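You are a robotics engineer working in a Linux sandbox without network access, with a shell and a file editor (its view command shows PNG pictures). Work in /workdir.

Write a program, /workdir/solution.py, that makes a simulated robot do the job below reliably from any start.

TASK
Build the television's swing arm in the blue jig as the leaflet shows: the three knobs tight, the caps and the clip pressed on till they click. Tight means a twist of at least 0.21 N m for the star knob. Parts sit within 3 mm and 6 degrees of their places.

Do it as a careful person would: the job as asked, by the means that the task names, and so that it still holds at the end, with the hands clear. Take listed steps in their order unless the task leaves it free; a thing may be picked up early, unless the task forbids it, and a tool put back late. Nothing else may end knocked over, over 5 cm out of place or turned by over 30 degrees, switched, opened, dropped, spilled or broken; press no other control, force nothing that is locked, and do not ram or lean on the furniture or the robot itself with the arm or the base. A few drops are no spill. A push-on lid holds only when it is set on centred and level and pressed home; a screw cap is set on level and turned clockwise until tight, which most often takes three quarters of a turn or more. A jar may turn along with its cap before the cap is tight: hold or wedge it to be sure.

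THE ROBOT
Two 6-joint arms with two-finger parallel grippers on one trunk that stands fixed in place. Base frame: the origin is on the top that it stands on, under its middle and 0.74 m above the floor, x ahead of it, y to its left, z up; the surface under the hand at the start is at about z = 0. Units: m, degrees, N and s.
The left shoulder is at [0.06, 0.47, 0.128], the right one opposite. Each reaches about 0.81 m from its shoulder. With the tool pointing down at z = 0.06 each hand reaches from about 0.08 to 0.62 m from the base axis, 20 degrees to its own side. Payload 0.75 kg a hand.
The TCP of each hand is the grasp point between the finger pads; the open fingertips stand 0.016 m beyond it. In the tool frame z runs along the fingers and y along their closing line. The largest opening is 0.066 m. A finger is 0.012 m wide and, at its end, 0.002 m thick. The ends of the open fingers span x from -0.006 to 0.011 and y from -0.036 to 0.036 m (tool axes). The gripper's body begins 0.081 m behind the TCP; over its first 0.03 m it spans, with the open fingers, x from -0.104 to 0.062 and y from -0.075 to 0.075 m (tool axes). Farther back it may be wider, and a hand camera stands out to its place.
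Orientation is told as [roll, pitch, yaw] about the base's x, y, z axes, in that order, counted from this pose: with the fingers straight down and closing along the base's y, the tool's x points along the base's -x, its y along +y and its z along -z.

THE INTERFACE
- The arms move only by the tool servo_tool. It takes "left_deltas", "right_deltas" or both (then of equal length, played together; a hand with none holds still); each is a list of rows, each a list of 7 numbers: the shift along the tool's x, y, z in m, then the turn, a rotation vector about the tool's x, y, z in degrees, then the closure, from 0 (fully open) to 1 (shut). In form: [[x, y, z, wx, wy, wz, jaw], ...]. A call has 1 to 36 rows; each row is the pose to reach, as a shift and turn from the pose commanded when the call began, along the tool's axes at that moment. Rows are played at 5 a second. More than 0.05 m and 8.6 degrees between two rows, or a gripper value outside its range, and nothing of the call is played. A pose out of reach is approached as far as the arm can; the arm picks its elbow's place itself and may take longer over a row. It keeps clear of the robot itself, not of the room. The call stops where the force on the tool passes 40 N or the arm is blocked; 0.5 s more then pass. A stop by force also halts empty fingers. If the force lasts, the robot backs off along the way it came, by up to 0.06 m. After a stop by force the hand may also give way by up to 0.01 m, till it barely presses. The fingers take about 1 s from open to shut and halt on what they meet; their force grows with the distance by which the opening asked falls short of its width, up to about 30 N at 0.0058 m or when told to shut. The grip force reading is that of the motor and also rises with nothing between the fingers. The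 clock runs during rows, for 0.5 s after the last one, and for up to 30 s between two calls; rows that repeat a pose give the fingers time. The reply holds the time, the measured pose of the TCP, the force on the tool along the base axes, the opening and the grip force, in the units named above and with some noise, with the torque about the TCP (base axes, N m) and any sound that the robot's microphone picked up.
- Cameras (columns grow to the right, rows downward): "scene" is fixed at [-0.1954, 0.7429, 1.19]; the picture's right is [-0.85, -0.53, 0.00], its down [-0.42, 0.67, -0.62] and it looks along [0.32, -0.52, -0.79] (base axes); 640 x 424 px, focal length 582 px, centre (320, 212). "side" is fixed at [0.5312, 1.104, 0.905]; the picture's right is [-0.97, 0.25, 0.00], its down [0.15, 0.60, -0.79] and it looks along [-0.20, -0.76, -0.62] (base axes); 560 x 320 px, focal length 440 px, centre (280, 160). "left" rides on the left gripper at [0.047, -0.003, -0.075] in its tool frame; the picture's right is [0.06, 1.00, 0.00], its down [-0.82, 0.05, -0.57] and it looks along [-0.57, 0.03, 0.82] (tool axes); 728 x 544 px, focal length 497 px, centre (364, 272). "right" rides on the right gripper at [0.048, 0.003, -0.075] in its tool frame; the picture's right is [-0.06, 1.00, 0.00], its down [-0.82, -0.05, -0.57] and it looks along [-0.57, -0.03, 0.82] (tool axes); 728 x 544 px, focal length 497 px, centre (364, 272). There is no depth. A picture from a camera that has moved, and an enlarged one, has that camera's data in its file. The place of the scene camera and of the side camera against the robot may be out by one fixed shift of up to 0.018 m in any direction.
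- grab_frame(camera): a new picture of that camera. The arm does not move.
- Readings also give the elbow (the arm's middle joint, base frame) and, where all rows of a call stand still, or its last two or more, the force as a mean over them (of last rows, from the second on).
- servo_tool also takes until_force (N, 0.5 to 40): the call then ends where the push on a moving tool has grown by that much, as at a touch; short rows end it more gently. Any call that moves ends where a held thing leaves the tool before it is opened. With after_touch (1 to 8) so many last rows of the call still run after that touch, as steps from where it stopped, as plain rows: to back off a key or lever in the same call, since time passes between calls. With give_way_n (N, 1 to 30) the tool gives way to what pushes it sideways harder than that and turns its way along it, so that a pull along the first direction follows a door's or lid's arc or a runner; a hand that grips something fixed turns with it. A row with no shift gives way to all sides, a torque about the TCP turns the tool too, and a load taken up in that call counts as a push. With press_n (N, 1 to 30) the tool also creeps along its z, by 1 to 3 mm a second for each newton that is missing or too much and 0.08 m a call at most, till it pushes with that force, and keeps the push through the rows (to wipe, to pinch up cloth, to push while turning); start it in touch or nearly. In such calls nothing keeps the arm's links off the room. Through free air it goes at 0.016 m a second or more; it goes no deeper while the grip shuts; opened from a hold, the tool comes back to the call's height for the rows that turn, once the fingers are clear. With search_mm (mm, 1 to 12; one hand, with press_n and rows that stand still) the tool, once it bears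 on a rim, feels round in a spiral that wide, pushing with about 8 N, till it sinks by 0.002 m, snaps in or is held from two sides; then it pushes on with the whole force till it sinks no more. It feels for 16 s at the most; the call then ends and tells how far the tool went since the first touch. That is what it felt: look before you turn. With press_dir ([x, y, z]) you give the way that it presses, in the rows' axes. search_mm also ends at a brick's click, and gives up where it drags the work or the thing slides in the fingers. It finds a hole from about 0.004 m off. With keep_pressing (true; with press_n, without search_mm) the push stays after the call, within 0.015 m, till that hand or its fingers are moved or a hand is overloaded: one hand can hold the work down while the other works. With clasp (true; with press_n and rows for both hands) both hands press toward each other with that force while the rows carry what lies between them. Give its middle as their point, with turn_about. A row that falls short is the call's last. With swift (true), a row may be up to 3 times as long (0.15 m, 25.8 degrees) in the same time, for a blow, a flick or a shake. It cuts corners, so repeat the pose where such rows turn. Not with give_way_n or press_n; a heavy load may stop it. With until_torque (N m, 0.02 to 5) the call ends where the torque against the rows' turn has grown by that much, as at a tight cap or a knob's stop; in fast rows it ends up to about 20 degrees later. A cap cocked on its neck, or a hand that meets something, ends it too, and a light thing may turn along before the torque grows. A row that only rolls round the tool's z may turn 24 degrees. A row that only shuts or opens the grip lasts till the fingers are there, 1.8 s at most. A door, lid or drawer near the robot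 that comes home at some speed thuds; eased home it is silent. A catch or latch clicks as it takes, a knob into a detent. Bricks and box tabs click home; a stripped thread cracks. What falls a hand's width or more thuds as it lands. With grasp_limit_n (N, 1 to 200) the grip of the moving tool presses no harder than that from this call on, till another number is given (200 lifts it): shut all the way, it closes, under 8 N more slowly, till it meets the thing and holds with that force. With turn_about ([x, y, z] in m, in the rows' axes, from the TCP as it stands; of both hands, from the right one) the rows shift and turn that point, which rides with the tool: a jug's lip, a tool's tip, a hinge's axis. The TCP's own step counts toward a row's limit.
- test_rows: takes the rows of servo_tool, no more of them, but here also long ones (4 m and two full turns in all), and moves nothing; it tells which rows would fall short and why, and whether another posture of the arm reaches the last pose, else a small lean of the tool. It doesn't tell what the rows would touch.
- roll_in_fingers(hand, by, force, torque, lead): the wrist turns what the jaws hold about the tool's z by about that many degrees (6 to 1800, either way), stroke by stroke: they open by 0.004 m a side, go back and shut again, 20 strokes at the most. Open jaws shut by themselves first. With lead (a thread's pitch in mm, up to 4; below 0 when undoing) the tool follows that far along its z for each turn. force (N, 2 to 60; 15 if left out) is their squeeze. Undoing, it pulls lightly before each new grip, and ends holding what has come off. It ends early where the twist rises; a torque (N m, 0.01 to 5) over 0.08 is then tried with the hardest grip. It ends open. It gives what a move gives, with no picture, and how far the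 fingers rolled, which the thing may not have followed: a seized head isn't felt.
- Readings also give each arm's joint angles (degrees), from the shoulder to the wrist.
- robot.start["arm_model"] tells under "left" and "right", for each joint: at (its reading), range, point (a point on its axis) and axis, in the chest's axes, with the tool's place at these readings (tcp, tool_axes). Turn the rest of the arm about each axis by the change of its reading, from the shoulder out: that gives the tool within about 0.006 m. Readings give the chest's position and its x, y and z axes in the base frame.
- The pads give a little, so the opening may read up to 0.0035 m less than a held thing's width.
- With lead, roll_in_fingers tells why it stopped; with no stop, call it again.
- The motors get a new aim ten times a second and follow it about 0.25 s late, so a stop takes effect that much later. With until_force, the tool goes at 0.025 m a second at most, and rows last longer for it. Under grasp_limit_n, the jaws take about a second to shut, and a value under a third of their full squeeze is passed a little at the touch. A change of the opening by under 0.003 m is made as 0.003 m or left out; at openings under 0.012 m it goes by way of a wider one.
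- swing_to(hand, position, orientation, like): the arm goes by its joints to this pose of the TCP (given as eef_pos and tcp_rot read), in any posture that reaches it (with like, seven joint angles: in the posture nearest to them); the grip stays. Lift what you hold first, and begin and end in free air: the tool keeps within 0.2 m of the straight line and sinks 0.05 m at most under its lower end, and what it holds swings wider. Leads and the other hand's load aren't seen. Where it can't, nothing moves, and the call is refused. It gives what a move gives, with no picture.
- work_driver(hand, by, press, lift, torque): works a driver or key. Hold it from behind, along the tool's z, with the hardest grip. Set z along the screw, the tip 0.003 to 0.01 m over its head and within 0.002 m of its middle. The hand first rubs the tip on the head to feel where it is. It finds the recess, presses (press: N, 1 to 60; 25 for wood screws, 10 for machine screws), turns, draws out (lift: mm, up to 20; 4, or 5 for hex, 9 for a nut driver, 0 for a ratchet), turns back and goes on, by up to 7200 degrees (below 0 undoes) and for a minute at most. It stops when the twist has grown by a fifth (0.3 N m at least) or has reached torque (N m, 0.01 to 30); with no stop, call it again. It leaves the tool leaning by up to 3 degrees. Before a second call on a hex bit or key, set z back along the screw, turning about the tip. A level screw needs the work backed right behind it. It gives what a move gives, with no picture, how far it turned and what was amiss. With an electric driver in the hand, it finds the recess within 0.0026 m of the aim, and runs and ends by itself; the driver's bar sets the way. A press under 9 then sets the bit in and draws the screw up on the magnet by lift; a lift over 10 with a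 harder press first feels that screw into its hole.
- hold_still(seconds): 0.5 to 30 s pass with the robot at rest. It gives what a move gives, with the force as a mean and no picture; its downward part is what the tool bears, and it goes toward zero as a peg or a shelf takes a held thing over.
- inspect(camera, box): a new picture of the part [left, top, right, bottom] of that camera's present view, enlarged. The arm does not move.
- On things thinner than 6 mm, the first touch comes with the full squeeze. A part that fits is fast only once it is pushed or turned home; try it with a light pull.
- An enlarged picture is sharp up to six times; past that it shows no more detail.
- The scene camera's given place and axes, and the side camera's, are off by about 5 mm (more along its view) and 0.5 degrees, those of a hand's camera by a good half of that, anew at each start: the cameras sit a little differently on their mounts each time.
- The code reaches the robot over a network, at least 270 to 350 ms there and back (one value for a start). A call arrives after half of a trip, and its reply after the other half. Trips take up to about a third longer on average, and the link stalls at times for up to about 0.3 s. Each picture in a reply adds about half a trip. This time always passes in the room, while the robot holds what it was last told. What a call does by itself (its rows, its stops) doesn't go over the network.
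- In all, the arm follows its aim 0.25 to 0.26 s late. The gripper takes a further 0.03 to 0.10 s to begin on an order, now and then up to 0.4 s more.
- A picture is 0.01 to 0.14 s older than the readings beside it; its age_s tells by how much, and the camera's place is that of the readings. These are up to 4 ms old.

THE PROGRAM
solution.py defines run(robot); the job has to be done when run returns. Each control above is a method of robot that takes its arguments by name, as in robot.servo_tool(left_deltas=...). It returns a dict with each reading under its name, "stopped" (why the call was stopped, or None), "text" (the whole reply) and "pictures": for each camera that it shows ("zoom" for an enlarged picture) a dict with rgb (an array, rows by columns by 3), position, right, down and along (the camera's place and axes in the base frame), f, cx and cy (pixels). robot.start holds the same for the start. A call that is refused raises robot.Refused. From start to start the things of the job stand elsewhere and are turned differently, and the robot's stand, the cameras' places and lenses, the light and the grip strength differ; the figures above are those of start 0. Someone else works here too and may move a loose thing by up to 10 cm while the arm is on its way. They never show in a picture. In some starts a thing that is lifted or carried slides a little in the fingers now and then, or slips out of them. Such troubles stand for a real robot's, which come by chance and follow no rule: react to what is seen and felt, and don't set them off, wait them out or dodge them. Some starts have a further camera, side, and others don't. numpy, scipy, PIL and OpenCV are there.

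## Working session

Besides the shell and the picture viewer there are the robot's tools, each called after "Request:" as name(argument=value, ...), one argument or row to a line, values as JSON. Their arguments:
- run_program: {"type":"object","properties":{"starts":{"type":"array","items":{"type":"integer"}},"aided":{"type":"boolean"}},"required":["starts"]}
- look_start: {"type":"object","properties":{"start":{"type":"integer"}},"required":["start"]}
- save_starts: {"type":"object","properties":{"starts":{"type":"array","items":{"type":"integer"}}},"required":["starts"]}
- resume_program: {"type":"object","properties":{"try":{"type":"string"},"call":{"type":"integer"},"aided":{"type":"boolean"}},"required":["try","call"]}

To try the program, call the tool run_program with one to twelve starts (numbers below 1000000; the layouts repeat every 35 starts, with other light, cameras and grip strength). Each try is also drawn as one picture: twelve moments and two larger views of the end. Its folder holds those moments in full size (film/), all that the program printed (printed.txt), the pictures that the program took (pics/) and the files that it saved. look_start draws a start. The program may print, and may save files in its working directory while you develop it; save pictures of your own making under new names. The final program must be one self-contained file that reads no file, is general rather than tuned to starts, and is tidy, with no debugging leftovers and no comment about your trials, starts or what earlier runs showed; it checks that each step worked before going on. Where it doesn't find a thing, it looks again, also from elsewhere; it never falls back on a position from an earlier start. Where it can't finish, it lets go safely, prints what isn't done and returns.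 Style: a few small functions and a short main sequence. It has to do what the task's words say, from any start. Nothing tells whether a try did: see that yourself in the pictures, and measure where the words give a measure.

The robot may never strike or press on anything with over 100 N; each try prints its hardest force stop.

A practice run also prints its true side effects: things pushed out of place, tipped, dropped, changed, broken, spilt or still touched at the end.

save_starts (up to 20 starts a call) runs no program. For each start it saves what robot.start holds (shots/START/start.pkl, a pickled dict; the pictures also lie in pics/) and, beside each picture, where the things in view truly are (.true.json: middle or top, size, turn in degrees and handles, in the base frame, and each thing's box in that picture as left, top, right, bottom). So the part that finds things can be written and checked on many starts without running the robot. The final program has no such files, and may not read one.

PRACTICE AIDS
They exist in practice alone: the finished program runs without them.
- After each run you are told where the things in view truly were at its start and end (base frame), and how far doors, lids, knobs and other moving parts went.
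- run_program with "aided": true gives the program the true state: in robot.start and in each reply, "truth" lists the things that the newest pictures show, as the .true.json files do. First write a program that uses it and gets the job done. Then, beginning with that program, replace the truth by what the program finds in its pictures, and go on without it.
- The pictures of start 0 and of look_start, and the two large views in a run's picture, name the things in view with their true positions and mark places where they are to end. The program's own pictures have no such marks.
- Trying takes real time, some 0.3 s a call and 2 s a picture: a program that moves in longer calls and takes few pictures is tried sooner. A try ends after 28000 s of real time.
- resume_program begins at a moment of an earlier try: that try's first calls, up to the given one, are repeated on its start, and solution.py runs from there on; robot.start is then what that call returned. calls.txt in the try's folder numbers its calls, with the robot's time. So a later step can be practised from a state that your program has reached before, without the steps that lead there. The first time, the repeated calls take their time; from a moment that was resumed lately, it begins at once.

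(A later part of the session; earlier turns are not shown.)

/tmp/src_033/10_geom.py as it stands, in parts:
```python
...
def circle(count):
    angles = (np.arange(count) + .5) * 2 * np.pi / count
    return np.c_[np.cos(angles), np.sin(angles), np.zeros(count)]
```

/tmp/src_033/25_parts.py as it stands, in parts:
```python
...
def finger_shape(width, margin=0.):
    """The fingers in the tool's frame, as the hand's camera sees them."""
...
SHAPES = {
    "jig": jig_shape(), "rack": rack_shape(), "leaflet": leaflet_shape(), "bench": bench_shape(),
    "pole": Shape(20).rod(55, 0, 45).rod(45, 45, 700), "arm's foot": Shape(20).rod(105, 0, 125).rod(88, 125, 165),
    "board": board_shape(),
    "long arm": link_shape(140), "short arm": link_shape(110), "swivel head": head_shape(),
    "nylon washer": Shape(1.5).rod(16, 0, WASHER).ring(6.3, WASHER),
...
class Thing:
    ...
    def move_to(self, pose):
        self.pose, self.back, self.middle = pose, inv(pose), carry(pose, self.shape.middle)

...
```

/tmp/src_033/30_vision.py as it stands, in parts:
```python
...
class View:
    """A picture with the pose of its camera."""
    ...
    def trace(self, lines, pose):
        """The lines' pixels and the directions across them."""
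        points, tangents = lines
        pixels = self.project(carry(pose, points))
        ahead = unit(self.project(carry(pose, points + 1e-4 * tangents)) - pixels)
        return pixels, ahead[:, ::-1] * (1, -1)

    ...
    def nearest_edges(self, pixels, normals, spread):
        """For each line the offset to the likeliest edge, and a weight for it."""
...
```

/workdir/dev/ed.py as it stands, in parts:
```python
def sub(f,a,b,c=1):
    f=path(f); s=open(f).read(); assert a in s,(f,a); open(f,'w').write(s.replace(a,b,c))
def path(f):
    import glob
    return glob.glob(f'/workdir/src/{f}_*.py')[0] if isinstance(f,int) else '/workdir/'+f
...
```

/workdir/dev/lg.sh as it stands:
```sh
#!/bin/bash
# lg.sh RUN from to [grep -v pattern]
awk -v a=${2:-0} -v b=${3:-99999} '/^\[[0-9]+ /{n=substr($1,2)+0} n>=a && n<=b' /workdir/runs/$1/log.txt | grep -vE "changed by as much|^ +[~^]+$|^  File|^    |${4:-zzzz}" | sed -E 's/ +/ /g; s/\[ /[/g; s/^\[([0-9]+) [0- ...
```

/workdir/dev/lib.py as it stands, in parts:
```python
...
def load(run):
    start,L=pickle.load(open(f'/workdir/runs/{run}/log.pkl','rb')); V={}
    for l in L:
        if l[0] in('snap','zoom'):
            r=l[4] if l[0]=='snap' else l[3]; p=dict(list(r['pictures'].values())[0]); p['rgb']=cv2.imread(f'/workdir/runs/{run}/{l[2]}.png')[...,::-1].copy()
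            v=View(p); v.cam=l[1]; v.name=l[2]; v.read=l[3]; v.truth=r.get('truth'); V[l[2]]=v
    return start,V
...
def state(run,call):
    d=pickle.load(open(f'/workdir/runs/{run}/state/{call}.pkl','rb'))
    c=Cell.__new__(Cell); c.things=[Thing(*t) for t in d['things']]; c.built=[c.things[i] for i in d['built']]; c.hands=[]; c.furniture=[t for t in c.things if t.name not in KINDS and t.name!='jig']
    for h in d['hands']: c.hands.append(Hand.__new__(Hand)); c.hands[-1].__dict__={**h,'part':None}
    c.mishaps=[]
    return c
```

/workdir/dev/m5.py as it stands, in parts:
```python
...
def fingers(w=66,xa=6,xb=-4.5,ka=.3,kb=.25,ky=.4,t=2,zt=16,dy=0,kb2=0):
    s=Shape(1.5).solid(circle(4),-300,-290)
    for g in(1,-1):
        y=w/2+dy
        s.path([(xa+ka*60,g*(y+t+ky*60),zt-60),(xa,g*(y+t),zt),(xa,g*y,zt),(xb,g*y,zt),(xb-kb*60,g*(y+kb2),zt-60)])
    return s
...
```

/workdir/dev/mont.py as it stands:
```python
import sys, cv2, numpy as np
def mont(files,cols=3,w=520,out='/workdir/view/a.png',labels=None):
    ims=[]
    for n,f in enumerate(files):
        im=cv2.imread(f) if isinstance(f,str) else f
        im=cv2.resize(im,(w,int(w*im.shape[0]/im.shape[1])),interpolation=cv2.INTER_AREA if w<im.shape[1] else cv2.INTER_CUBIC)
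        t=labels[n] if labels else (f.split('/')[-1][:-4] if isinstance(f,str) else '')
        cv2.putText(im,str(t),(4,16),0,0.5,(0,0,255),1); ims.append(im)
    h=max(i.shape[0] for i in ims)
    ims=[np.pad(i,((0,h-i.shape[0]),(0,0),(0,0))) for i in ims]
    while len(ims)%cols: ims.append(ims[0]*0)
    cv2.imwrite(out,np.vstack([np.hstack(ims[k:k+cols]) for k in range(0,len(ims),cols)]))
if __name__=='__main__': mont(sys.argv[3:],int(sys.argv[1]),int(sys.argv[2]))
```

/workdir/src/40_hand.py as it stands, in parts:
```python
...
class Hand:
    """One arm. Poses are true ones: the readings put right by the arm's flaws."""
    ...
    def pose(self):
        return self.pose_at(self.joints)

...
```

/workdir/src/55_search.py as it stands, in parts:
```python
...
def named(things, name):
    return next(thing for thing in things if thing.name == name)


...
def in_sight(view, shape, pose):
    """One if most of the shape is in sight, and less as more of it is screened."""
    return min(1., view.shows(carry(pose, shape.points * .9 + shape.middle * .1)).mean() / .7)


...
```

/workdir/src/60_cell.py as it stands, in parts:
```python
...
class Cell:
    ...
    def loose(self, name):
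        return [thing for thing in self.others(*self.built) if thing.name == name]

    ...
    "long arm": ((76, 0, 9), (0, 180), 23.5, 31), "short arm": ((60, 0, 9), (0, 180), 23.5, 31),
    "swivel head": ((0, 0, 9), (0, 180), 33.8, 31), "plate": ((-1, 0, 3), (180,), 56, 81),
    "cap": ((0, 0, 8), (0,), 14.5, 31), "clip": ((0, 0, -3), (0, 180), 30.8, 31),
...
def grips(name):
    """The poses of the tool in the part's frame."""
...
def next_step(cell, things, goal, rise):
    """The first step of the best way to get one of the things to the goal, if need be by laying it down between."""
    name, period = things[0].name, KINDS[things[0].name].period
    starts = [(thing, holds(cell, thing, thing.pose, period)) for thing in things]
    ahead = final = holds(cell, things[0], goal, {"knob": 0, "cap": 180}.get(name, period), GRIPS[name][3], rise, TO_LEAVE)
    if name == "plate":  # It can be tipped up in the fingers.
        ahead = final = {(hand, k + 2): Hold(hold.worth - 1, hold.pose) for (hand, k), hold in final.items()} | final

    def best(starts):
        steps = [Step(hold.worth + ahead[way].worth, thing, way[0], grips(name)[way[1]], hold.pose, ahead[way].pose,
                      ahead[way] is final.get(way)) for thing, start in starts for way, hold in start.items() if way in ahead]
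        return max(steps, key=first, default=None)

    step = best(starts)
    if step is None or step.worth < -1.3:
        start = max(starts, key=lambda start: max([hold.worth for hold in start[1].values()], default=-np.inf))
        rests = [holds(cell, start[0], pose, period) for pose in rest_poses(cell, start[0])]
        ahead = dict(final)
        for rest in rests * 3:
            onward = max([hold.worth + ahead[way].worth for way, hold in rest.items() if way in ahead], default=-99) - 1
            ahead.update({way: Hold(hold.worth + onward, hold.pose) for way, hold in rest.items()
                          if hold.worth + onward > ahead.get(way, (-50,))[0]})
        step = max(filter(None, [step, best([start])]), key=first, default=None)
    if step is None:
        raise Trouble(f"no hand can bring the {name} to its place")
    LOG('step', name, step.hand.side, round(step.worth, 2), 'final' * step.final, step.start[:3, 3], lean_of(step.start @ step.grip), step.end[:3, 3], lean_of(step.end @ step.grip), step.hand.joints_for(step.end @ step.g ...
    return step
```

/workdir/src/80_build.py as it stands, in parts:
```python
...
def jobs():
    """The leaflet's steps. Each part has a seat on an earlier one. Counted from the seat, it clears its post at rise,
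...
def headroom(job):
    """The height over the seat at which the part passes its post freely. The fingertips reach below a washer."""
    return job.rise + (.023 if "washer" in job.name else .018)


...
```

```bash
cd /workdir && cat src/55_search.py; cat dev/ed.py
```

```text
# ---------------------------------------------------------------- finding the things

BENCH_GRID = np.mgrid[-680:680:6, -340:400:6, 0:1].T[0] * MM
CLEAR, DOUBTFUL = .52, .35
FLOORS = {"jig": .0113, "board": .0076, "rack": .0058}


def lying(name, tilt):
    """The pose in which the thing lies over the origin when it is tilted so."""
    points = carry(turn(*tilt), SHAPES[name].points)
    return shift(*-(points.min(0) + points.max(0))[:2] / 2, -points[:, 2].min()) @ turn(*tilt)


def spun(shape, pose, yaw):
    """The pose turned about the upright through the shape's middle."""
    middle = shift(*carry(pose, shape.middle))
    return middle @ turn(z=yaw) @ inv(middle) @ pose


def named(things, name):
    return next(thing for thing in things if thing.name == name)


def screened(view, things):
    view.screens = view.screens[:1] + things
    return view


def likely_spots(views, colour, radius, known):
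    """Where the views, taken together, show a patch of that colour and size; the clearest comes first."""
    grid = carry(named(known, "bench").pose @ at(z=4), BENCH_GRID)
    for thing in known:
        if thing.name in FLOORS:
            grid[thing.distance(grid) < 0, 2] += FLOORS[thing.name]
    votes, weights = np.zeros((2, *grid.shape[:2]))
    for view in views:
        distances = norm(grid - view.pose[:3, 3], axis=2)
        seen = (distances < .7) & (grid[..., 0] > .02)
        seen[seen] = view.shows(grid[seen])
        seen = ndimage.binary_erosion(seen, iterations=2 if colour == "edge" else 1)
        columns, rows = view.project(grid[seen]).round().astype(int).T
        votes[seen] += view.mask(colour)[rows, columns] / distances[seen] ** 4
        weights[seen] += 1 / distances[seen] ** 4
    if colour == "edge":
        votes *= np.where(grid[..., 2] > .006, .4, 1) * (ndimage.morphological_gradient(grid[..., 2], 3) < MM)
    size = min(radius, .075) / .006
    share = np.subtract(*(ndimage.gaussian_filter(votes / (weights + 1), size * k) for k in (.58, 1.7)))
    peaks = (share == ndimage.maximum_filter(share, int(size) * 2 + 1)) & (share > .01)
    return grid[peaks][np.argsort(-share[peaks])] - .004 * UP


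def colour_match(view, name, pose):
    """How well the thing's outline at this pose agrees with the patch of its colour, from 0 to 1."""
    shape, eye = SHAPES[name], view.pose[:3, 3]
    middle = carry(pose, shape.middle)
    spots = middle + np.mgrid[-1:1:30j, -1:1:30j].reshape(2, -1).T * 1.2 * shape.radius @ view.pose[:3, :2].T
    inside = shape.hides(carry(inv(pose), eye), carry(inv(pose), 2 * spots - eye)).reshape(30, 30)
    seen = view.shows(view.ground(view.project(spots), middle[2])) & ndimage.binary_dilation(inside, iterations=4).ravel()
    columns, rows = view.project(spots[seen]).round().astype(int).T
    coloured, inside = view.mask(KINDS[name].colour)[rows, columns], inside.ravel()[seen]
    whole = .85 * inside.sum() if KINDS[name].colour == "grey" else .6 * (coloured | inside).sum()
    return min(1., (coloured & inside).sum() / (1 + whole))


def in_sight(view, shape, pose):
    """One if most of the shape is in sight, and less as more of it is screened."""
    return min(1., view.shows(carry(pose, shape.points * .9 + shape.middle * .1)).mean() / .7)


def at_rest(shape, pose, floor, known):
    """One if the shape rests on the floor, and less as it hovers or reaches into the bench or a known thing."""
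    points = carry(pose, shape.edges[:, :3])
    depths = [-thing.distance(points).min() for thing in known if thing.name in ("jig", *KINDS)]
    lowest = carry(pose, shape.points)[:, 2].min()
    return np.clip(2 - max(-lowest, lowest - floor, *depths) / .008, 0, 1)


def best_views(views, spot, radius):
    """The views that show most of the ground about the spot, and from nearest."""
    ring = spot + np.r_[circle(8), circle(4) / 2] * radius + UP * .025
    worths = np.array([view.shows(ring).mean() ** 2 / norm(spot - view.pose[:3, 3]) for view in views])
    return [views[k] for k in np.argsort(-worths)[:3] if worths[k] >= .5 * worths.max()]


def credit(views, name, pose, floor):
    """How well the views bear out the thing at this pose, each of them being a little off in its own way."""
    shape = SHAPES[name]
    fits = [fit([view], shape, slide(view, shape, pose, .007)[0], (2, 2, 1, .5, .5, 1), 2) for view in views]
    sights = np.array([in_sight(view, shape, pose) for view in views])
    colours = [colour_match(view, name, seen) for view, (seen, _) in zip(views, fits)]
    lines = np.average([score for _, score in fits], weights=sights + 1e-6)
    return lines * max(sights * colours) * at_rest(shape, pose, floor, views[0].screens)


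def recognise(views, name, spot, reach, tilts):
    """The pose near the spot at which the views show the thing best, with a score. The plate may be propped up."""
    shape, kind = SHAPES[name], KINDS[name]
    views = best_views(views, spot, shape.radius * .7)
    step = 5 if shape.radius > .06 else 10 if shape.radius > .03 else 15
    tries = [slide(views[0], shape, shift(*spot) @ turn(z=yaw) @ lying(name, tilt), reach) for tilt in tilts
             for yaw in range(0, 360 if sum(tilt) % 180 else kind.period or 1, step)]
    tries = [slide(views[0], shape, spun(shape, pose, yaw), reach / 2) for pose in leading(tries, 12)
             for yaw in (-step / 2, 0, step / 2)]
    slack = (8, 8, 6, 10, 10, 6) if name == "plate" else (5, 5, 1, .5, .5, 6)
    fits = [fit(views[:1], shape, pose, slack, 3) for pose in leading(tries, 12)]
    if name == "plate":
        views = best_views(views, carry(leading(fits, 1)[0], shape.middle), shape.radius)
        fits = [best_fit(views[:1], shape, pose, slack) for pose in leading(fits, 12)[::4]]
    alike = [view for view in views if view.hand is views[0].hand]
    poses = [fit(alike, shape, pose, slack, 3)[0] for pose in leading(fits, 4)]
    return max(((pose, credit(views, name, pose, spot[2])) for pose in poses), key=second)


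def find_all(views, name, known, count, least):
    """Up to so many things of this name that the views show beside the known ones, with at least that score."""
    views, kind, finds = [screened(view, known) for view in views], KINDS[name], []
    cues = ["edge"] if kind.colour == "grey" else [kind.colour] + ["edge"] * (least < CLEAR)
    spots = [spot for cue in cues for spot in likely_spots(views, cue, SHAPES[name].radius, known)[:count + 3]]
    for tilts, spot in itertools.product((kind.tilts[:1], kind.tilts[1:]), spots):
        if tilts and sum(score > .7 for _, score in finds) < count:
            pose, score = recognise(views, name, spot, .01 + SHAPES[name].radius * .7, tilts)
            finds = sorted(finds + [(Thing(name, pose), score)], key=second, reverse=True)
            finds = [(thing, score) for k, (thing, score) in enumerate(finds) if score > least
                     and all(norm(other.middle - thing.middle) > thing.shape.radius for other, _ in finds[:k])]
    LOG(name,[(t.middle.round(3).tolist(),round(float(s),2)) for t,s in finds])  #D
    return [thing for thing, _ in finds[:count]]


def robot_parts(hands):
    return [Thing("pole", np.eye(4))] + [Thing("arm's foot", shift(*hand.shoulder[:2])) for hand in hands]


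def find_furniture(hands, views, jig):
    """The jig, the robot's feet, the bench and the leaflet that stands behind the jig."""
    things = [Thing("jig", jig), *robot_parts(hands)]
    views = [screened(view, things) for view in views]
    leaflet, behind = SHAPES["leaflet"], jig @ at(130, 215, 0, 90)
    tries = [slide(view, leaflet, behind @ at(0, y, 0, yaw), .06) for view in best_views(views, behind[:3, 3], .15)
             for y in (-100, 0, 100) for yaw in range(-30, 31, 3)]
    guesses = leading(tries, 24)
    for _ in range(3):  # Its printed columns look like its ends.
        pose, score = max((fit(views, leaflet, guess, (20, 20, 2, .5, 1, 3), 8) for guess in guesses), key=second)
        guesses = [pose @ at(0, y) for y in range(-100, 101, 20)]
    LOG('leaflet', score, g6(np.eye(4), inv(jig) @ pose))  #D
    return things + [Thing("bench", jig @ at(145, 28)), Thing("leaflet", pose)]


def find_washers(views, board):
    """The washers on the board's pegs: a row of white nylon ones and a row of steel ones."""
    ways = []
    for yaw in (0, 180):
        places = [(name, carry(board.pose @ turn(z=yaw), np.array([x, y, 18]) * MM)) for x in (-64, 0, 64)
                  for name, y in (("nylon washer", 32), ("steel washer", -32))]
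        finds = [(name, *recognise(views, name, spot, .006, [(0, 0)])) for name, spot in places]
        ways.append(([Thing(name, pose) for name, pose, score in finds if score > .5], sum(score for *_, score in finds)))
        LOG('washers', np.round([f[2] for f in finds], 2))  #D
    return max(ways, key=second)[0]


def find_things(views, known):
    """The known things and all the loose ones that the views show: first the clear ones, then the doubtful."""
    things = list(known)
    for least, (name, kind) in itertools.product((CLEAR, DOUBTFUL), KINDS.items()):
        missing = kind.count - sum(thing.name == name for thing in things)
        found = find_all(views, name, things, missing, least) if missing > 0 and (least == CLEAR or "washer" not in name) else []
        things += found + (find_washers(views, *found) if found and name == "board" else [])
    return things


def sub(f,a,b,c=1):
    f=path(f); s=open(f).read(); assert a in s,(f,a); open(f,'w').write(s.replace(a,b,c))
def path(f):
    import glob
    return glob.glob(f'/workdir/src/{f}_*.py')[0] if isinstance(f,int) else '/workdir/'+f
def between(f,a,b,new):
    f=path(f); s=open(f).read(); i=s.index(a); j=s.index(b,i+1) if b else len(s); open(f,'w').write(s[:i]+new+s[j:])
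```

```bash
cd /workdir && rm -rf /tmp/src_041 && cp -r src /tmp/src_041 && cd dev && cat > /tmp/e1.py <<'E'
from ed import *
sub(60,'"plate": ((-1, 0, 3), (180,), 56, 81),','"plate": ((-1, 0, 3), (0, 180), 56, 81),')
sub(60,'''    if name == "plate":  # It can be tipped up in the fingers.
''','''    if name == "plate":  # Its sheet must not hide the studs from the camera. It can be tipped up in the fingers.
        final = {(hand, k): hold for (hand, k), hold in final.items() if grips(name)[k, 1, 1] < 0}
''')
sub(60,'    if step is None or step.worth < -1.3:\n','    if things[0] not in cell.built and (step is None or step.worth < -1.3):\n')
E
PYTHONPATH=. python3 /tmp/e1.py; cd ..; cat > /tmp/p2.py <<'E'
import sys; sys.path.insert(0,'/workdir/dev')
import lib
from lib import *
lib.LOG=print
c=state('041_start90',920)
p=c.loose('plate')[0]; job=list(jobs())[15]
goal=named(c.built,job.base).pose@job.seat
for i in range(4):
    t=time.time(); s=next_step(c,[p],goal,headroom(job)); print(s.grip[1,1],time.time()-t)
    if s.final: break
    p.move_to(s.end)
E
python3 /tmp/p2.py; dev/lg.sh 041_start88 515 605 | cut -c1-220
```

```text
step plate left -5.03  [0.4417 0.2811 0.0216] 3.9017542777459324 [0.106  0.0969 0.017 ] 0.0 [-83.8369  16.3375 108.3059   1.6642  54.6402 -25.9297]
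1.0 1.6518266201019287
step plate right -4.0 final [0.106  0.0969 0.017 ] 60.00000000000001 [ 0.3159 -0.1066  0.1215] 29.999999999999993 [ 50.3741  42.6287  47.5178   9.8497 119.7224  13.03  ]
-1.0 1.696822166442871
515 vantage [(0, 0, 2.0)]
517 a_stack 0.5567 [0.3 0.6 0.4 0.1 0.5 0. ]
517 b_sits 0.7879 [0.5 0.8 4.1 -3.2 -0.4 0. ] [0.79, 0.78, 0.32]
517 TRUE nylon washer [0.353, 0.071, 0.095] 63.0 tilt 0 [0.093, 0.097] ERR [1.4 1.6 1. ]
517 SAVED 11 built
517 step bush left -6.99 [0.454 0.571 0.021] 45.7328 [0.21 0.03 0. ] 60.0 [-87.397 23.357 126.5 112.581 44.123 -145.452]
521 a_take 0.3723 [-0.8 13.9 -4.9 0. 0.1 -0.7]
521 TROUBLE the bush has got lost
529 bush [([0.444, 0.515, 0.018], 0.49)]
529 step bush left -7.48 [0.455 0.515 0.021] 1.2583 [0.219 0.025 0.014] 0.0 [-70.836 29.582 87.812 0.44 63.247 -38.499]
531 a_take 0.5917 [1.3 -5.9 -5.4 -0. -0.5 -1.3]
533 stage [4.2 -0.2 16.4 0.1 -1.5 0.5]
534 again [4.7 0.1 16.3 0. -1.8 0.3]
535 STOPPED  the force on the tool passed its limit at 40 N (the readings are from after the stop)
535 again [4.9 0.2 16.9 0.1 -1.9 -0.2]
537 STOPPED  the force on the tool passed its limit at 40 N (the readings are from after the stop)
537 missed [7.7 0.4 17.1 0.4 -2.5 -0. ]
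537 TROUBLE the left hand does not get at the bush
537 step bush left -7.57 [0.456 0.509 0.016] 8.2546 [0.219 0.025 0.014] 10.0 [-68.082 34.892 79.125 -5.94 74.636 -33.541]
539 a_take 0.7165 [9.7 14.4 -8.4 -0. -0.9 0.5]
541 STOPPED  the force on the tool passed its limit at 47 N (the readings are from after the stop)
541 missed [6.5 -0.1 25.8 0.5 -2.9 0.4]
541 TROUBLE the left hand does not get at the bush
541 step bush left -8.7 [0.466 0.523 0.007] 17.5977 [0.219 0.025 0.014] 15.0 [-75.612 23.707 99.405 15.037 47.824 -52.341]
543 a_take 0.6056 [2.8 11.6 -2. 0. 0.1 -5.3]
545 STOPPED  the force on the tool passed its limit at 42 N (the readings are from after the stop)
545 missed [10.8 2.3 26.7 1. -4.3 -0.4]
545 TROUBLE the left hand does not get at the bush
596 board [([0.303, -0.169, 0.009], 0.81)]
596 washers [0.01 0. 0. 0. 0. 0.81]
596 washers [0.51 0. 0. 0. 0. 0. ]
596 rack [([0.493, 0.588, 0.01], 0.79)]
596 swivel head [([0.21, 0.63, 0.017], 0.74)]
596 clip [([0.157, 0.236, 0.008], 0.67)]
596 cap [([0.478, 0.223, 0.004], 0.87), ([0.178, 0.121, 0.005], 0.86)]
596 bush [([0.082, 0.01, 0.011], 0.63)]
596 knob [([0.492, -0.045, 0.006], 0.82)]
596 plate [([0.486, 0.354, 0.008], 0.63)]
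596 TROUBLE no bush is in sight
596 step bush left -0.62 final [0.082 0.01 -0. ] 20.459 [0.352 0.069 0.096] 20.0 [-62.11 32.368 65.938 20.03 86.905 78.057]
598 a_take 0.7395 [0.6 0.8 2.4 -0.3 -0.6 3.1]
600 stage [-1.5 -0.8 8.9 -0.5 -0.1 0.1]
602 width 0.0162 [-1.6 0.1 -1.5 -0.2 -0.1 -0.1]
603 tool 30.2089 19.9707 0.001
603 vantage [(20, 33, 1.79)]
```

```bash
cd /workdir && grep -E '\] (bush|rack) \[|step bush' runs/041_start88/log.txt | cut -c1-200; cat src/30_vision.py; grep -n "KINDS = " -A16 src/25_parts.py; python3 dev/mont.py 3 450 runs/041_start88/dbg/{268,521,531,539,543,598}a_take.jpg
```

```text
[54 95s] rack [([0.466, 0.555, 0.01], 0.79)]
[54 95s] bush [([0.389, -0.336, 0.01], 0.72), ([0.465, 0.05, 0.01], 0.66), ([0.443, 0.572, 0.018], 0.62), ([0.082, 0.009, 0.011], 0.56)]
[76 179s] step bush left -0.16 final [ 0.465  0.05  -0.001] 4.9454 [0.337 0.304 0.037] 5.0 [-30.049   0.486 123.529  -1.118  51.784  17.165]
[265 602s] step bush right -1.14  [ 0.389 -0.336 -0.001] 0.3882 [0.17 0.   0.  ] 0.0 [76.748 33.565 80.149 -2.507 68.299 -4.194]
[275 638s] bush [([0.395, -0.264, 0.011], 0.7)]
[275 638s] step bush right -1.14  [ 0.395 -0.264 -0.001] 0.2918 [0.17 0.   0.  ] 0.0 [76.748 33.565 80.149 -2.507 68.299 -4.194]
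[291 676s] step bush left -0.13 final [0.17 0.   0.  ] 0.0 [0.303 0.168 0.067] 0.0 [-50.779  11.391 102.27    0.44   66.979  -4.494]
[517 1173s] step bush left -6.99  [0.454 0.571 0.021] 45.7328 [0.21 0.03 0.  ] 60.0 [ -87.397   23.357  126.5    112.581   44.123 -145.452]
[529 1214s] bush [([0.444, 0.515, 0.018], 0.49)]
[529 1214s] step bush left -7.48  [0.455 0.515 0.021] 1.2583 [0.219 0.025 0.014] 0.0 [-70.836  29.582  87.812   0.44   63.247 -38.499]
[537 1242s] step bush left -7.57  [0.456 0.509 0.016] 8.2546 [0.219 0.025 0.014] 10.0 [-68.082  34.892  79.125  -5.94   74.636 -33.541]
[541 1259s] step bush left -8.7  [0.466 0.523 0.007] 17.5977 [0.219 0.025 0.014] 15.0 [-75.612  23.707  99.405  15.037  47.824 -52.341]
[596 1368s] rack [([0.493, 0.588, 0.01], 0.79)]
[596 1368s] bush [([0.082, 0.01, 0.011], 0.63)]
[596 1368s] step bush left -0.62 final [ 0.082  0.01  -0.   ] 20.459 [0.352 0.069 0.096] 20.0 [-62.11   32.368  65.938  20.03   86.905  78.057]
# ---------------------------------------------------------------- pictures

COLOURS = {  # the least and the most hue (degrees, from -60), saturation and brightness against the surroundings
    "blue": ((190, .25, .1), (235, 1, 2)), "green": ((85, .25, .08), (165, 1, 2)),
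    "yellow": ((41, .35, .3), (68, 1, 2)), "brown": ((17, .3, .1), (48, 1, 2)),
    "red": ((-20, .33, .15), (14, 1, 2)), "dark": ((-60, 0, 0), (300, .35, .66)), "grey": ((-60, 0, 0), (300, .24, 9)),
}


class View:
    """A picture with the pose of its camera."""

    def __init__(self, picture):
        self.rgb, self.f = picture["rgb"], picture["f"]
        self.centre = np.array([picture["cx"], picture["cy"]]) - .5
        self.pose = shift(*picture["position"])
        axes = np.c_[picture["right"], picture["down"], picture["along"]]
        self.pose[:3, :3] = Rotation.from_matrix(axes).as_matrix()
        self.screens = []

    @functools.lru_cache(5)
    def tone(self):
        return np.log(cv2.GaussianBlur(self.rgb.astype(np.float32), (0, 0), .8) + 30)

    @functools.lru_cache(4)
    def ridges(self):
        """Padded half-size maps of the edges that run in each of eight directions."""
        small = cv2.resize(self.tone(), None, fx=.5, fy=.5, interpolation=cv2.INTER_AREA)
        dx, dy = (cv2.Scharr(small, -1, *order) / 32 for order in ((1, 0), (0, 1)))
        total = (dx ** 2 + dy ** 2).sum(2)
        shares = [((dx * c + dy * s) ** 2).sum(2) / (total + 1e-9) for c, s, _ in circle(16)[:8].tolist()]
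        return [np.pad(share ** 3 * total / (total + .07 ** 2), 120) for share in shares]

    @functools.lru_cache(26)
    def mask(self, colour):
        """The pixels of that colour, or those near an edge."""
        if colour == "edge":
            edges = cv2.morphologyEx(self.tone(), cv2.MORPH_GRADIENT, np.ones((3, 3))).max(2)
            return cv2.dilate(edges, np.ones((5, 5))) > .09
        shades = cv2.cvtColor(cv2.blur(self.rgb, (3, 3)) / self.hand.cast.astype(np.float32), cv2.COLOR_RGB2HSV)
        shades[..., 0] = (shades[..., 0] + 60) % 360 - 60
        shades[..., 2] /= ndimage.grey_closing(shades[..., 2], 201) + 1
        return cv2.inRange(shades, *COLOURS[colour]) > 0

    def project(self, points):
        local = carry(inv(self.pose), points)
        return self.centre + self.f * local[..., :2] / np.maximum(local[..., 2:], 1e-4)

    def ground(self, pixels, height=0.):
        """Where the rays through the pixels meet a level plane."""
        flat = (np.asarray(pixels) - self.centre) / self.f
        rays = flat @ self.pose[:3, :2].T + self.pose[:3, 2]
        return self.pose[:3, 3] + rays * (height - self.pose[2, 3]) / np.minimum(rays[..., 2:], -1e-3)

    def frames(self, points, margin=3):
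        pixels = self.project(points)
        return ((pixels > margin) & (pixels < np.array(self.rgb.shape[1::-1]) - 1 - margin)).all(-1)

    def shows(self, points):
        """Which points lie in the picture, and not behind one of the known things that screen it."""
        seen, eye = self.frames(points), self.pose[:3, 3]
        if self.screens and seen.any():
            aheads = np.array([thing.middle for thing in self.screens]) - eye
            nearest = (aheads ** 2).sum(1) - ((unit(points[seen] - eye) @ aheads.T) ** 2).max(0)
            for thing, miss in zip(self.screens, nearest):
                if miss < thing.shape.radius ** 2:
                    seen[seen] = ~thing.hides(eye, points[seen])
        return seen

    def lines(self, shape, pose):
        """The shape's lines that show in the picture, in its own frame."""
        eye = carry(inv(pose), self.pose[:3, 3])
        points, tangents = shape.outline(eye)
        seen = self.shows(carry(pose, points))
        seen[seen] = ~shape.hides(eye, points[seen])
        return points[seen], tangents[seen]

    def trace(self, lines, pose):
        """The lines' pixels and the directions across them."""
        points, tangents = lines
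        pixels = self.project(carry(pose, points))
        ahead = unit(self.project(carry(pose, points + 1e-4 * tangents)) - pixels)
        return pixels, ahead[:, ::-1] * (1, -1)

    def contrast(self, pixels, normals, reach):
        """The edge strength across each line, from -reach to reach pixels."""
        spots = pixels[:, None] + np.arange(-reach - 1, reach + 2)[:, None] * normals[:, None]
        ahead = (normals[:, ::-1] * (1, -1))[:, None]
        tones = sum(cv2.remap(self.tone(), (spots + k * ahead).astype(np.float32), None, cv2.INTER_LINEAR,
                              borderMode=cv2.BORDER_REPLICATE) for k in (-1.5, 0, 1.5))
        return norm(tones[:, 2:] - tones[:, :-2], axis=2) / 6

    def nearest_edges(self, pixels, normals, spread):
        """For each line the offset to the likeliest edge, and a weight for it."""
        reach = int(2.5 * spread) + 2
        profile = self.contrast(pixels, normals, reach)
        before, peak, after = profile[:, :-2], profile[:, 1:-1], profile[:, 2:]
        offsets = np.arange(1 - reach, reach) + (before - after) / (2 * np.minimum(before + after - 2 * peak, -1e-6))
        strength = peak ** 2 / (peak ** 2 + .035 ** 2) * (.8 + .2 * np.minimum(peak / .2, 1))
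        weights = strength * np.exp(-.5 * (offsets / spread) ** 2) * ((peak >= before) & (peak > after))
        best = np.arange(len(pixels)), weights.argmax(1)
        return np.clip(offsets[best], -reach, reach), weights[best]

    def best_slide(self, pixels, normals, reach):
        """The shift in pixels that lays the lines on edges best, and how well it does so."""
        reach, ridges = min(int(reach / 2), 119), self.ridges()
        kinds = (np.arctan2(normals[:, 1], normals[:, 0]) % np.pi / np.pi * 8).astype(int) % 8
        every = len(pixels) // 250 + 1
        corners = np.round((pixels[::every] - .5) / 2).astype(int) + 120 - reach
        score = sum(ridges[k][v:v + 2 * reach + 1, u:u + 2 * reach + 1]
                    for k, (u, v) in zip(kinds[::every], corners)) / len(corners)
        _, best, _, spot = cv2.minMaxLoc(score)
        return 2. * (np.array(spot) - reach), best


def slide(view, shape, pose, reach):
    """The pose moved level, by up to about reach, to where the shape's lines meet edges best; with a score."""
    lines = view.lines(shape, pose)
    if len(lines[0]) < 8:
        return pose, 0.
    middle = carry(pose, lines[0].mean(0))
    step, score = view.best_slide(*view.trace(lines, pose), reach * view.f / norm(middle - view.pose[:3, 3]))
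    return shift(*(view.ground(view.project(middle) + step, middle[2]) - middle)) @ pose, score


def fit(views, shape, guess, slack, spread=4., pivot=None, jolt=0.):
    """Lays the shape's lines on the edges that are within about spread pixels. The slack tells how far the guess
    may be off, as three shifts (mm) and turns (degrees) about the pivot. Gives the pose and the share of lines met."""
    pivot = shift(*carry(guess, shape.middle)) if pivot is None else pivot
    shape, pose = Shape().join(shape, inv(pivot) @ guess), pivot @ nudged(np.eye(4), jolt * UNITS * slack)
    scale = np.array(slack) * ([MM] * 3 + [np.pi / 180] * 3)
    for round_, spread in enumerate([*np.geomspace(spread, 1, int(3 * np.log(spread)) + 2), 1]):
        if round_ % 3 == 0:
            sights = [(view, view.lines(shape, pose)) for view in views]
            sights = [sight for sight in sights if len(sight[1][0]) >= 8]
        if not sights:
            return guess, 0.
        terms = [edge_terms(view, lines, pose, spread) for view, lines in sights]
        slopes, offsets, weights = (np.concatenate(column) for column in zip(*terms))
        slopes = slopes * scale
        strayed = gap(np.eye(4), inv(pivot) @ pose) / UNITS / slack
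        trust = weights * min(1., 150 / len(weights)) / spread
        step = np.linalg.solve(slopes.T * trust @ slopes + np.eye(6), slopes.T * trust @ offsets - strayed) * scale
        pose = pose @ shift(*step[:3]) @ turn(*np.degrees(step[3:]))
    return pose @ inv(pivot) @ guess, weights.mean()


def best_fit(views, shape, guess, slack, pivot=None):
    """The best of many fits that begin all over the slack, and then near the best of those."""
    pivot = shift(*carry(guess, shape.middle)) if pivot is None else pivot
    jolts = np.r_[np.zeros((1, 6)), np.random.default_rng(0).normal(size=(15, 6))]
    best = max((fit(views, shape, guess, slack, 9, pivot, jolt) for jolt in jolts), key=second)
    near = gap(np.eye(4), inv(pivot) @ best[0] @ inv(guess) @ pivot) / UNITS / slack
    return max(best, *(fit(views, shape, guess, slack, 4, pivot, near - .3 * jolt) for jolt in jolts[:10]), key=second)


def edge_terms(view, lines, pose, spread):
    """How each line moves with the pose, how far it lies from its edge, and that edge's weight."""
    pixels, normals = view.trace(lines, pose)
    relative = inv(view.pose) @ pose
    local = carry(relative, lines[0])
    pull = np.c_[normals, -(normals * local[:, :2]).sum(1) / local[:, 2]] * view.f / local[:, 2:] @ relative[:3, :3]
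    return np.c_[pull, np.cross(lines[0], pull)], *view.nearest_edges(pixels, normals, spread)


124:KINDS = {  # period: the turn after which it looks the same, 0 if round; tilts: the ways to lie, about x and y
125-    "board": Kind(1, "brown", 180, [(0, 0)]), "rack": Kind(1, "brown", 360, [(0, 0)]),
126-    "swivel head": Kind(1, "red", 360, [(0, 0), (0, 165), (90, 0), (-90, 0), (0, 90)]),
127-    "long arm": Kind(1, "dark", 360, [(0, 0), (90, 0), (-90, 0)]),
128-    "clip": Kind(1, "green", 180, [(0, 90), (0, 0), (0, 180), (90, 0)]),
129-    "cap": Kind(2, "yellow", 0, [(0, 0), (0, 90), (0, 180)]),
130-    "bush": Kind(3, "brown", 0, [(0, 0), (0, 105), (0, 180)]),
131-    "knob": Kind(3, "dark", 60, [(0, 0), (0, 180), (90, 0)]),
132-    "nylon washer": Kind(3, "grey", 0, [(0, 0)]), "steel washer": Kind(3, "grey", 0, [(0, 0)]),
133-    "short arm": Kind(1, "grey", 360, [(0, 0), (90, 0), (-90, 0)]),
134-    "plate": Kind(1, "grey", 360, [(0, 90), (0, -61), (0, -114), (0, -90), (20, -88, -20)]),
135-}
136-
137-
138-class Thing:
139-    def __init__(self, name, pose, shape=None):
140-        self.name, self.shape = name, shape or SHAPES[name]
```

View /workdir/view/a.png

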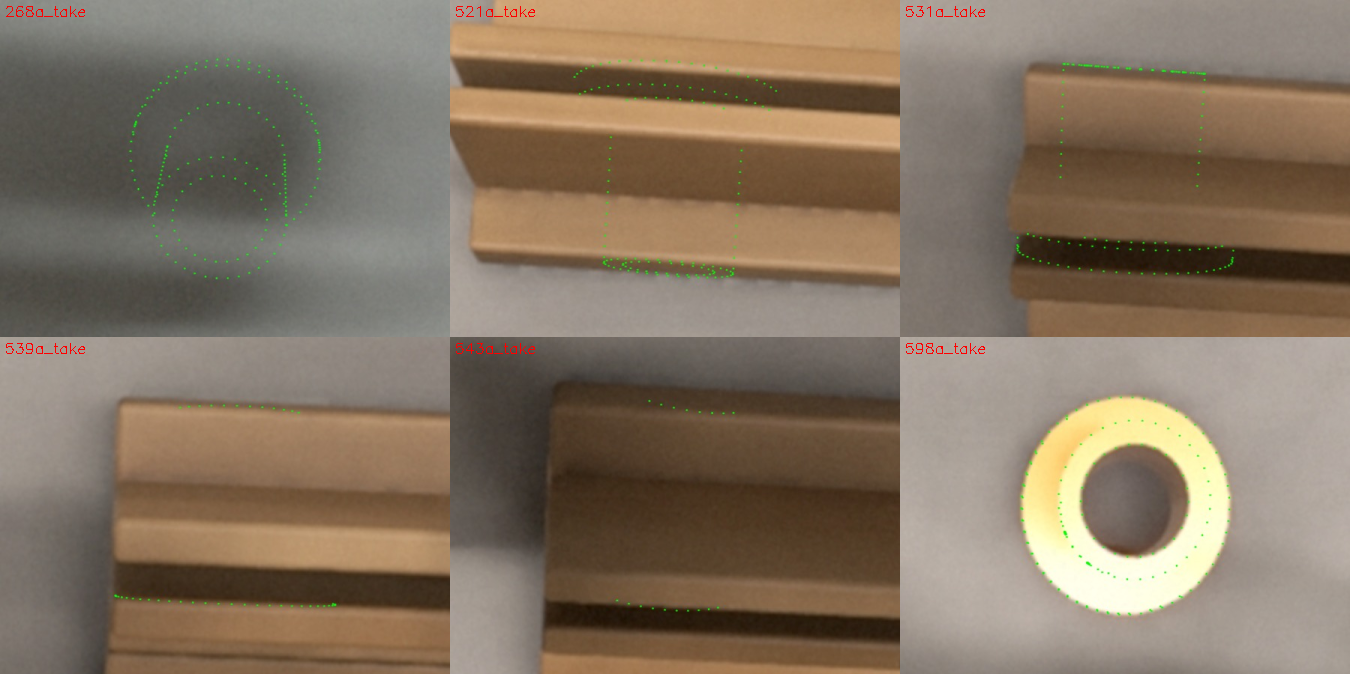

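```bash
cd /workdir && cat >> dev/lib.py <<'E'
def shown(f):
    e=pickle.load(open(f,'rb'))
    v=View(dict(rgb=cv2.imdecode(e['png'],1),f=e['f'],cx=0,cy=0,position=(0,0,0),right=(1,0,0),down=(0,1,0),along=(0,0,1))); v.centre=e['centre']; v.pose=e['pose']
    v.screens=[Thing(n,p,finger_shape(e['width'],.8) if n=='fingers' else None) for n,p in e['screens']]; v.hand=Hand.__new__(Hand); v.hand.cast=e['cast']
    return v,e
E
cat > /tmp/p3.py <<'E'
import sys; sys.path.insert(0,'/workdir/dev')
from lib import *
def all_round(view,shape,pose):
    lines=view.lines(shape,pose)
    if len(lines[0])<8: return 0,0,0
    pixels,normals=view.trace(lines,pose); w=view.nearest_edges(pixels,normals,1.)[1]
    across=(normals@circle(16)[:8,:2].T)**4
    return w.mean(),(w@across/(across.sum(0)+2)).min(),len(w)
R=collections.defaultdict(list)
for f in sorted(glob.glob('/workdir/runs/0[34][13]_*/dbg/*_take.pkl')):
    v,e=shown(f); n,T=e['items'][0]
    a=all_round(v,SHAPES[n],T)
    if a[0]>.42: R[n].append((round(a[1],2),round(a[0],2),a[2],round(in_sight(v,SHAPES[n],T),2),f[14:-9].replace('/dbg','')))
for n,r in R.items():
    r.sort(); print(n,len(r),'med',r[len(r)//2][0]); [print('   ',*x) for x in r[:5 if n=='bush' else 2]]
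E
python3 /tmp/p3.py
```

```text
nylon washer 145 med 0.83
    0.66 0.79 131 1.0 041_start99/057a
    0.67 0.8 132 1.0 031_start11/056a
bush 135 med 0.7
    0.02 0.6 18 0.04 041_start88/543a
    0.1 0.56 130 0.58 041_start90/614a
    0.14 0.59 144 0.69 041_start88/531a
    0.16 0.73 43 0.09 041_start88/539a
    0.56 0.68 183 1.0 041_start88/598a
long arm 37 med 0.62
    0.26 0.45 158 0.75 031_start33/118a
    0.35 0.72 206 0.97 041_start83/157a
steel washer 149 med 0.7
    0.35 0.54 120 1.0 033_start52/702a
    0.49 0.58 119 1.0 041_start88/673a
knob 169 med 0.73
    0.58 0.66 195 1.0 031_start0/706a
    0.59 0.67 197 1.0 031_start28/544a
short arm 49 med 0.56
    0.46 0.6 208 0.99 031_start28/320a
    0.46 0.65 205 0.97 031_start16/314a
swivel head 70 med 0.69
    0.5 0.58 307 1.0 031_start0/627a
    0.53 0.58 307 1.0 031_start6/478a
plate 54 med 0.66
    0.18 0.47 201 1.0 041_start71/683a
    0.5 0.56 237 1.0 031_start25/637a
cap 79 med 0.78
    0.65 0.76 82 1.0 041_start89/736a
    0.65 0.77 81 1.0 033_start39/734a
clip 89 med 0.6
    0.49 0.54 290 1.0 033_start48/844a
    0.49 0.54 293 1.0 031_start30/811a
```

```bash
cd /workdir && python3 dev/mont.py 3 450 runs/041_start90/dbg/614a_take.jpg runs/031_start33/dbg/118a_take.jpg runs/041_start83/dbg/157a_take.jpg runs/033_start52/dbg/702a_take.jpg runs/041_start71/dbg/683a_take.jpg; dev/lg.sh 041_start90 320 395 | cut -c1-180 | grep -vE 'stage|again|eased|pressed'; echo; dev/lg.sh 041_start90 548 790 | cut -c1-220 | grep -E 'step|TROUBLE|bush \[|take|width|SOUND|board \[|rack'
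```

```text
322 width 0.0164 [-0.8 -0.1 -0.5 -0.2 0.1 0.2]
323 tool 22.3804 0.218 0.001
323 vantage [(0, -33, 1.73)]
325 a_held 0.7258 [-0.3 0. 11.5 -0. -1.6 0. ]
325 TRUE flanged bush [0.337, 0.013, 0.138] 165.0 tilt 2 [0.126, 0.15] 
325 tool 15.2305 1.7761 0.0007
325 b_work 0.6632 [-0.3 -1.9 0.2 0.2 0.2 -0.2]
327 STOPPED  the held thing left the tool
327 slipped [-12.6 2.7 47.5 0.5 0.3 0.9]
329 vantage [(-20, 0, 1.86)]
331 a_stack 0.4263 [-1.5 -1.6 0.2 0.3 -0.1 -0.7]
331 b_sits 0.3439 [-1.8 -2.9 2. 1.2 -0.6 -0.1] [0.34, 0.27, 0.39]
331 TRUE flanged bush [0.291, -0.056, 0.023] 123.0 tilt 102 [0.003, 0.043] ERR [-13.5 -78.6 -54.9]
331 vantage [(0, 33, 1.76)]
333 a_stack 0.3854 [-1.2 -1. -0. -0.2 -0. -1. ]
333 b_sits 0.3488 [-2. 0.8 -0.8 0.7 -5. 0.1] [0.35, 0.26, 0.28]
333 TRUE flanged bush [0.291, -0.056, 0.023] 123.0 tilt 102 [0.003, 0.043] ERR [-13.5 -78.6 -54.9]
333 vantage [(-40, 0, 1.76)]
335 a_stack 0.4159 [-1. -0.6 0.1 -0.1 0.1 -0. ]
335 b_sits 0.3092 [-1.9 0.6 -1.9 -3.6 10.7 -0. ] [0.31, 0.35, 0.37]
335 TRUE flanged bush [0.291, -0.056, 0.023] 123.0 tilt 102 [0.003, 0.043] ERR [-13.5 -78.6 -54.9]
335 TROUBLE the bush has got lost
344 bush [([0.291, -0.053, 0.021], 0.83)]
344 step bush right -0.14 final [0.126 -0.256 0. ] 0.2369 [0.305 0.023 0.066] 0.0 [62.201 43.137 49.568 3.353 87.816 -12.778]
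348 a_take 0.788 [-0.4 0.1 1.6 0.4 -0.2 -3.1]
352 width 0.0164 [0.7 -0.5 -0.2 0. -0.2 -0.1]
353 tool 22.2999 0.1668 0.0005
353 vantage [(0, 33, 1.76)]
356 a_held 0.7587 [0. 0.1 -0.2 -0.2 -0.4 -0. ]
356 TRUE flanged bush [0.337, 0.013, 0.134] -77.0 tilt 1 [0.123, 0.146] 
356 tool 21.4085 0.5118 0.0005
356 b_work 0.6557 [-1.3 -1.7 0.2 0.1 0.2 -0.4]
365 wiggled [0.6 1.7 -5.9 -0.1 0.2 0.2]
367 down [0. 0.8 0.8 -0.2 0.2 0.3]
368 a_held 0.7549 [0.2 -0.1 -0.2 0.1 -0.2 -0. ]
368 TRUE flanged bush [0.304, 0.019, 0.079] -78.0 tilt 0 [0.067, 0.09] 
368 DOWN bush [0.1 0.1 0.8 -0. 0. 0.3]
370 vantage [(0, 0, 1.97)]
372 a_stack 0.7473 [-1.2 -1.4 0.1 0.2 -0.2 -1.4]
372 b_sits 0.8232 [-0.1 0. -0.1 0.1 -0. 0. ] [0.82, 0.79, 0.39]
372 TRUE flanged bush [0.303, 0.019, 0.079] -78.0 tilt 0 [0.067, 0.09] ERR [-1.5 -3.6 1.1]
372 SAVED 7 built
372 step short arm left -0.24 final [0.313 0.336 -0.002] 9.9296 [0.305 0.023 0.069] 10.0 [-62.559 40.813 54.975 1.297 73.502 -0.189]
377 a_take 0.6388 [-2.9 0.5 -1.5 -0.4 -0.1 0.7]
381 width 0.0236 [0.8 0.2 -0.1 -0.1 -0.2 0.2]
382 tool 25.3088 9.9267 0.0012
382 vantage [(-40, -33, 1.46)]
385 a_held 0.6698 [2.1 -0.2 -1.6 -0.2 2.9 -0.2]
385 TRUE short arm [0.28, -0.007, 0.162] -64.0 tilt 3 [0.123, 0.202] 
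385 tool 27.4853 12.8132 0.0012
385 b_work 0.5879 [-1.7 0.5 0.1 -0.2 -0.2 -0. ]
390 wiggled [-0.9 2.6 0.7 0.1 0.2 -0.2]
392 STOPPED  the force on the tool passed its limit at 40 N (the readings are from after the stop)
392 down [-1.1 -0.5 -8. -4.4 -3. 1. ]
393 a_held 0.6586 [-0.6 -0.3 -6.4 0.5 4.9 -0.2]
393 TRUE short arm [0.326, -0.029, 0.106] -63.0 tilt 0 [0.07, 0.141] 
393 DOWN short arm [-2.2 0.5 -1.4 -0.2 -0.3 1.1]
395 vantage [(-80, 0, 1.62)]

550 step bush right -0.14 final [0.17 -0.061 0. ] 5.0 [0.352 -0.077 0.096] 5.0 [51.279 31.883 64.043 4.422 89.48 12.227]
553 a_take 0.1447 [8. -9.7 1. -0.2 -0.3 2.8]
553 TROUBLE the bush has got lost
560 bush []
611 board [([0.287, -0.362, 0.008], 0.83)]
611 rack [([0.43, 0.36, 0.013], 0.78)]
611 bush []
611 bush [([0.425, 0.388, 0.017], 0.42), ([0.319, -0.3, 0.02], 0.41), ([0.196, -0.076, 0.011], 0.39), ([0.309, -0.271, 0.019], 0.37)]
611 step bush left -6.94 [0.434 0.383 0.02 ] 44.8887 [0.15 0. 0. ] 60.0 [-61.573 27.899 116.874 -94.612 47.47 136.404]
614 a_take 0.5488 [-2.4 11.3 -3.1 -1.3 -2.6 1.3]
618 width 0.0 [0.5 0.4 0.5 -0.3 -0.4 0.2]
619 TROUBLE the bush has got lost
627 bush []
678 board [([0.287, -0.362, 0.009], 0.77)]
678 rack [([0.441, 0.355, 0.012], 0.78)]
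678 bush [([0.197, -0.081, 0.008], 0.72)]
678 step bush left -5.94 [0.187 -0.077 0.011] 2.6978 [0.206 -0.076 0.014] 0.0 [-77.399 53.818 43.123 1.664 82.342 70.508]
681 a_take 0.7811 [-0.5 1.2 0.7 -0.4 -0.9 -0.1]
685 width 0.016 [0.1 1.5 -1.8 0.2 -0.3 0.1]
689 TRUE flanged bush [0.201, -0.086, 0.059] 115.0 tilt 105 [0.039, 0.08] 
695 step bush right -4.86 [0.206 -0.076 0.014] 45.0 [0.11 0.03 0. ] 60.0 [65.966 27.927 116.445 104.306 46.03 -139.277]
700 a_take 0.6646 [-1.1 1.5 0.1 -0.8 1.4 0.1]
704 width 0.016 [0.7 -0.8 -0.1 0.3 0.3 0. ]
710 TRUE flanged bush [0.113, 0.025, 0.055] 49.0 tilt 1 [0.043, 0.067] 
716 step bush right -0.15 final [0.11 0.03 0. ] 5.0 [0.352 -0.077 0.096] 5.0 [51.279 31.883 64.043 4.422 89.48 12.227]
721 a_take 0.7806 [-1.6 2.6 -0.2 0.1 0. 4.8]
725 width 0.016 [0.1 -0.5 0.4 0.3 0. 0.3]
729 SOUND heard: thud
729 TROUBLE the bush has got lost
736 bush [([0.5, -0.092, 0.01], 0.72)]
736 step bush right -0.19 final [0.5 -0.092 -0.001] 4.9162 [0.352 -0.077 0.096] 5.0 [51.563 24.116 76.823 4.021 74.623 -7.576]
738 a_take 0.7594 [-1.1 -1. 0.2 0.1 -0.1 -3. ]
741 width 0.016 [-1.7 -0.2 -1.9 0. 0.3 -0.2]
744 TRUE flanged bush [0.382, -0.094, 0.173] 9.0 tilt 1 [0.162, 0.185] 
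752 TRUE flanged bush [0.351, -0.079, 0.109] 11.0 tilt 1 [0.098, 0.121] 
752 DOWN bush [-0.1 0.2 1.8 1.4 -0.4 0.2]
756 TRUE flanged bush [0.351, -0.079, 0.108] 10.0 tilt 0 [0.097, 0.12] ERR [-1.1 -2.4 0.6]
756 step swivel head left -1.28 [0.438 0.505 0. ] 0.2424 [0.131 0.03 0. ] 0.0 [-81.645 27.533 91.841 1.664 59.909 -83.738]
760 a_take 0.7739 [-0.6 -0.2 0.2 0.8 0.6 0.7]
764 width 0.0332 [-1.1 0.4 -1.5 0.3 0.2 0. ]
773 step swivel head right -0.06 final [0.131 0.03 0. ] 0.0 [0.352 -0.077 0.099] 0.0 [51.736 27.895 70.74 3.353 81.885 12.758]
778 a_take 0.7829 [-1.6 -0.9 -0. 0. -0.3 0.3]
782 width 0.0332 [-0.4 -1. -1.2 0. -0. -0. ]
784 TROUBLE the swivel head has got lost
```

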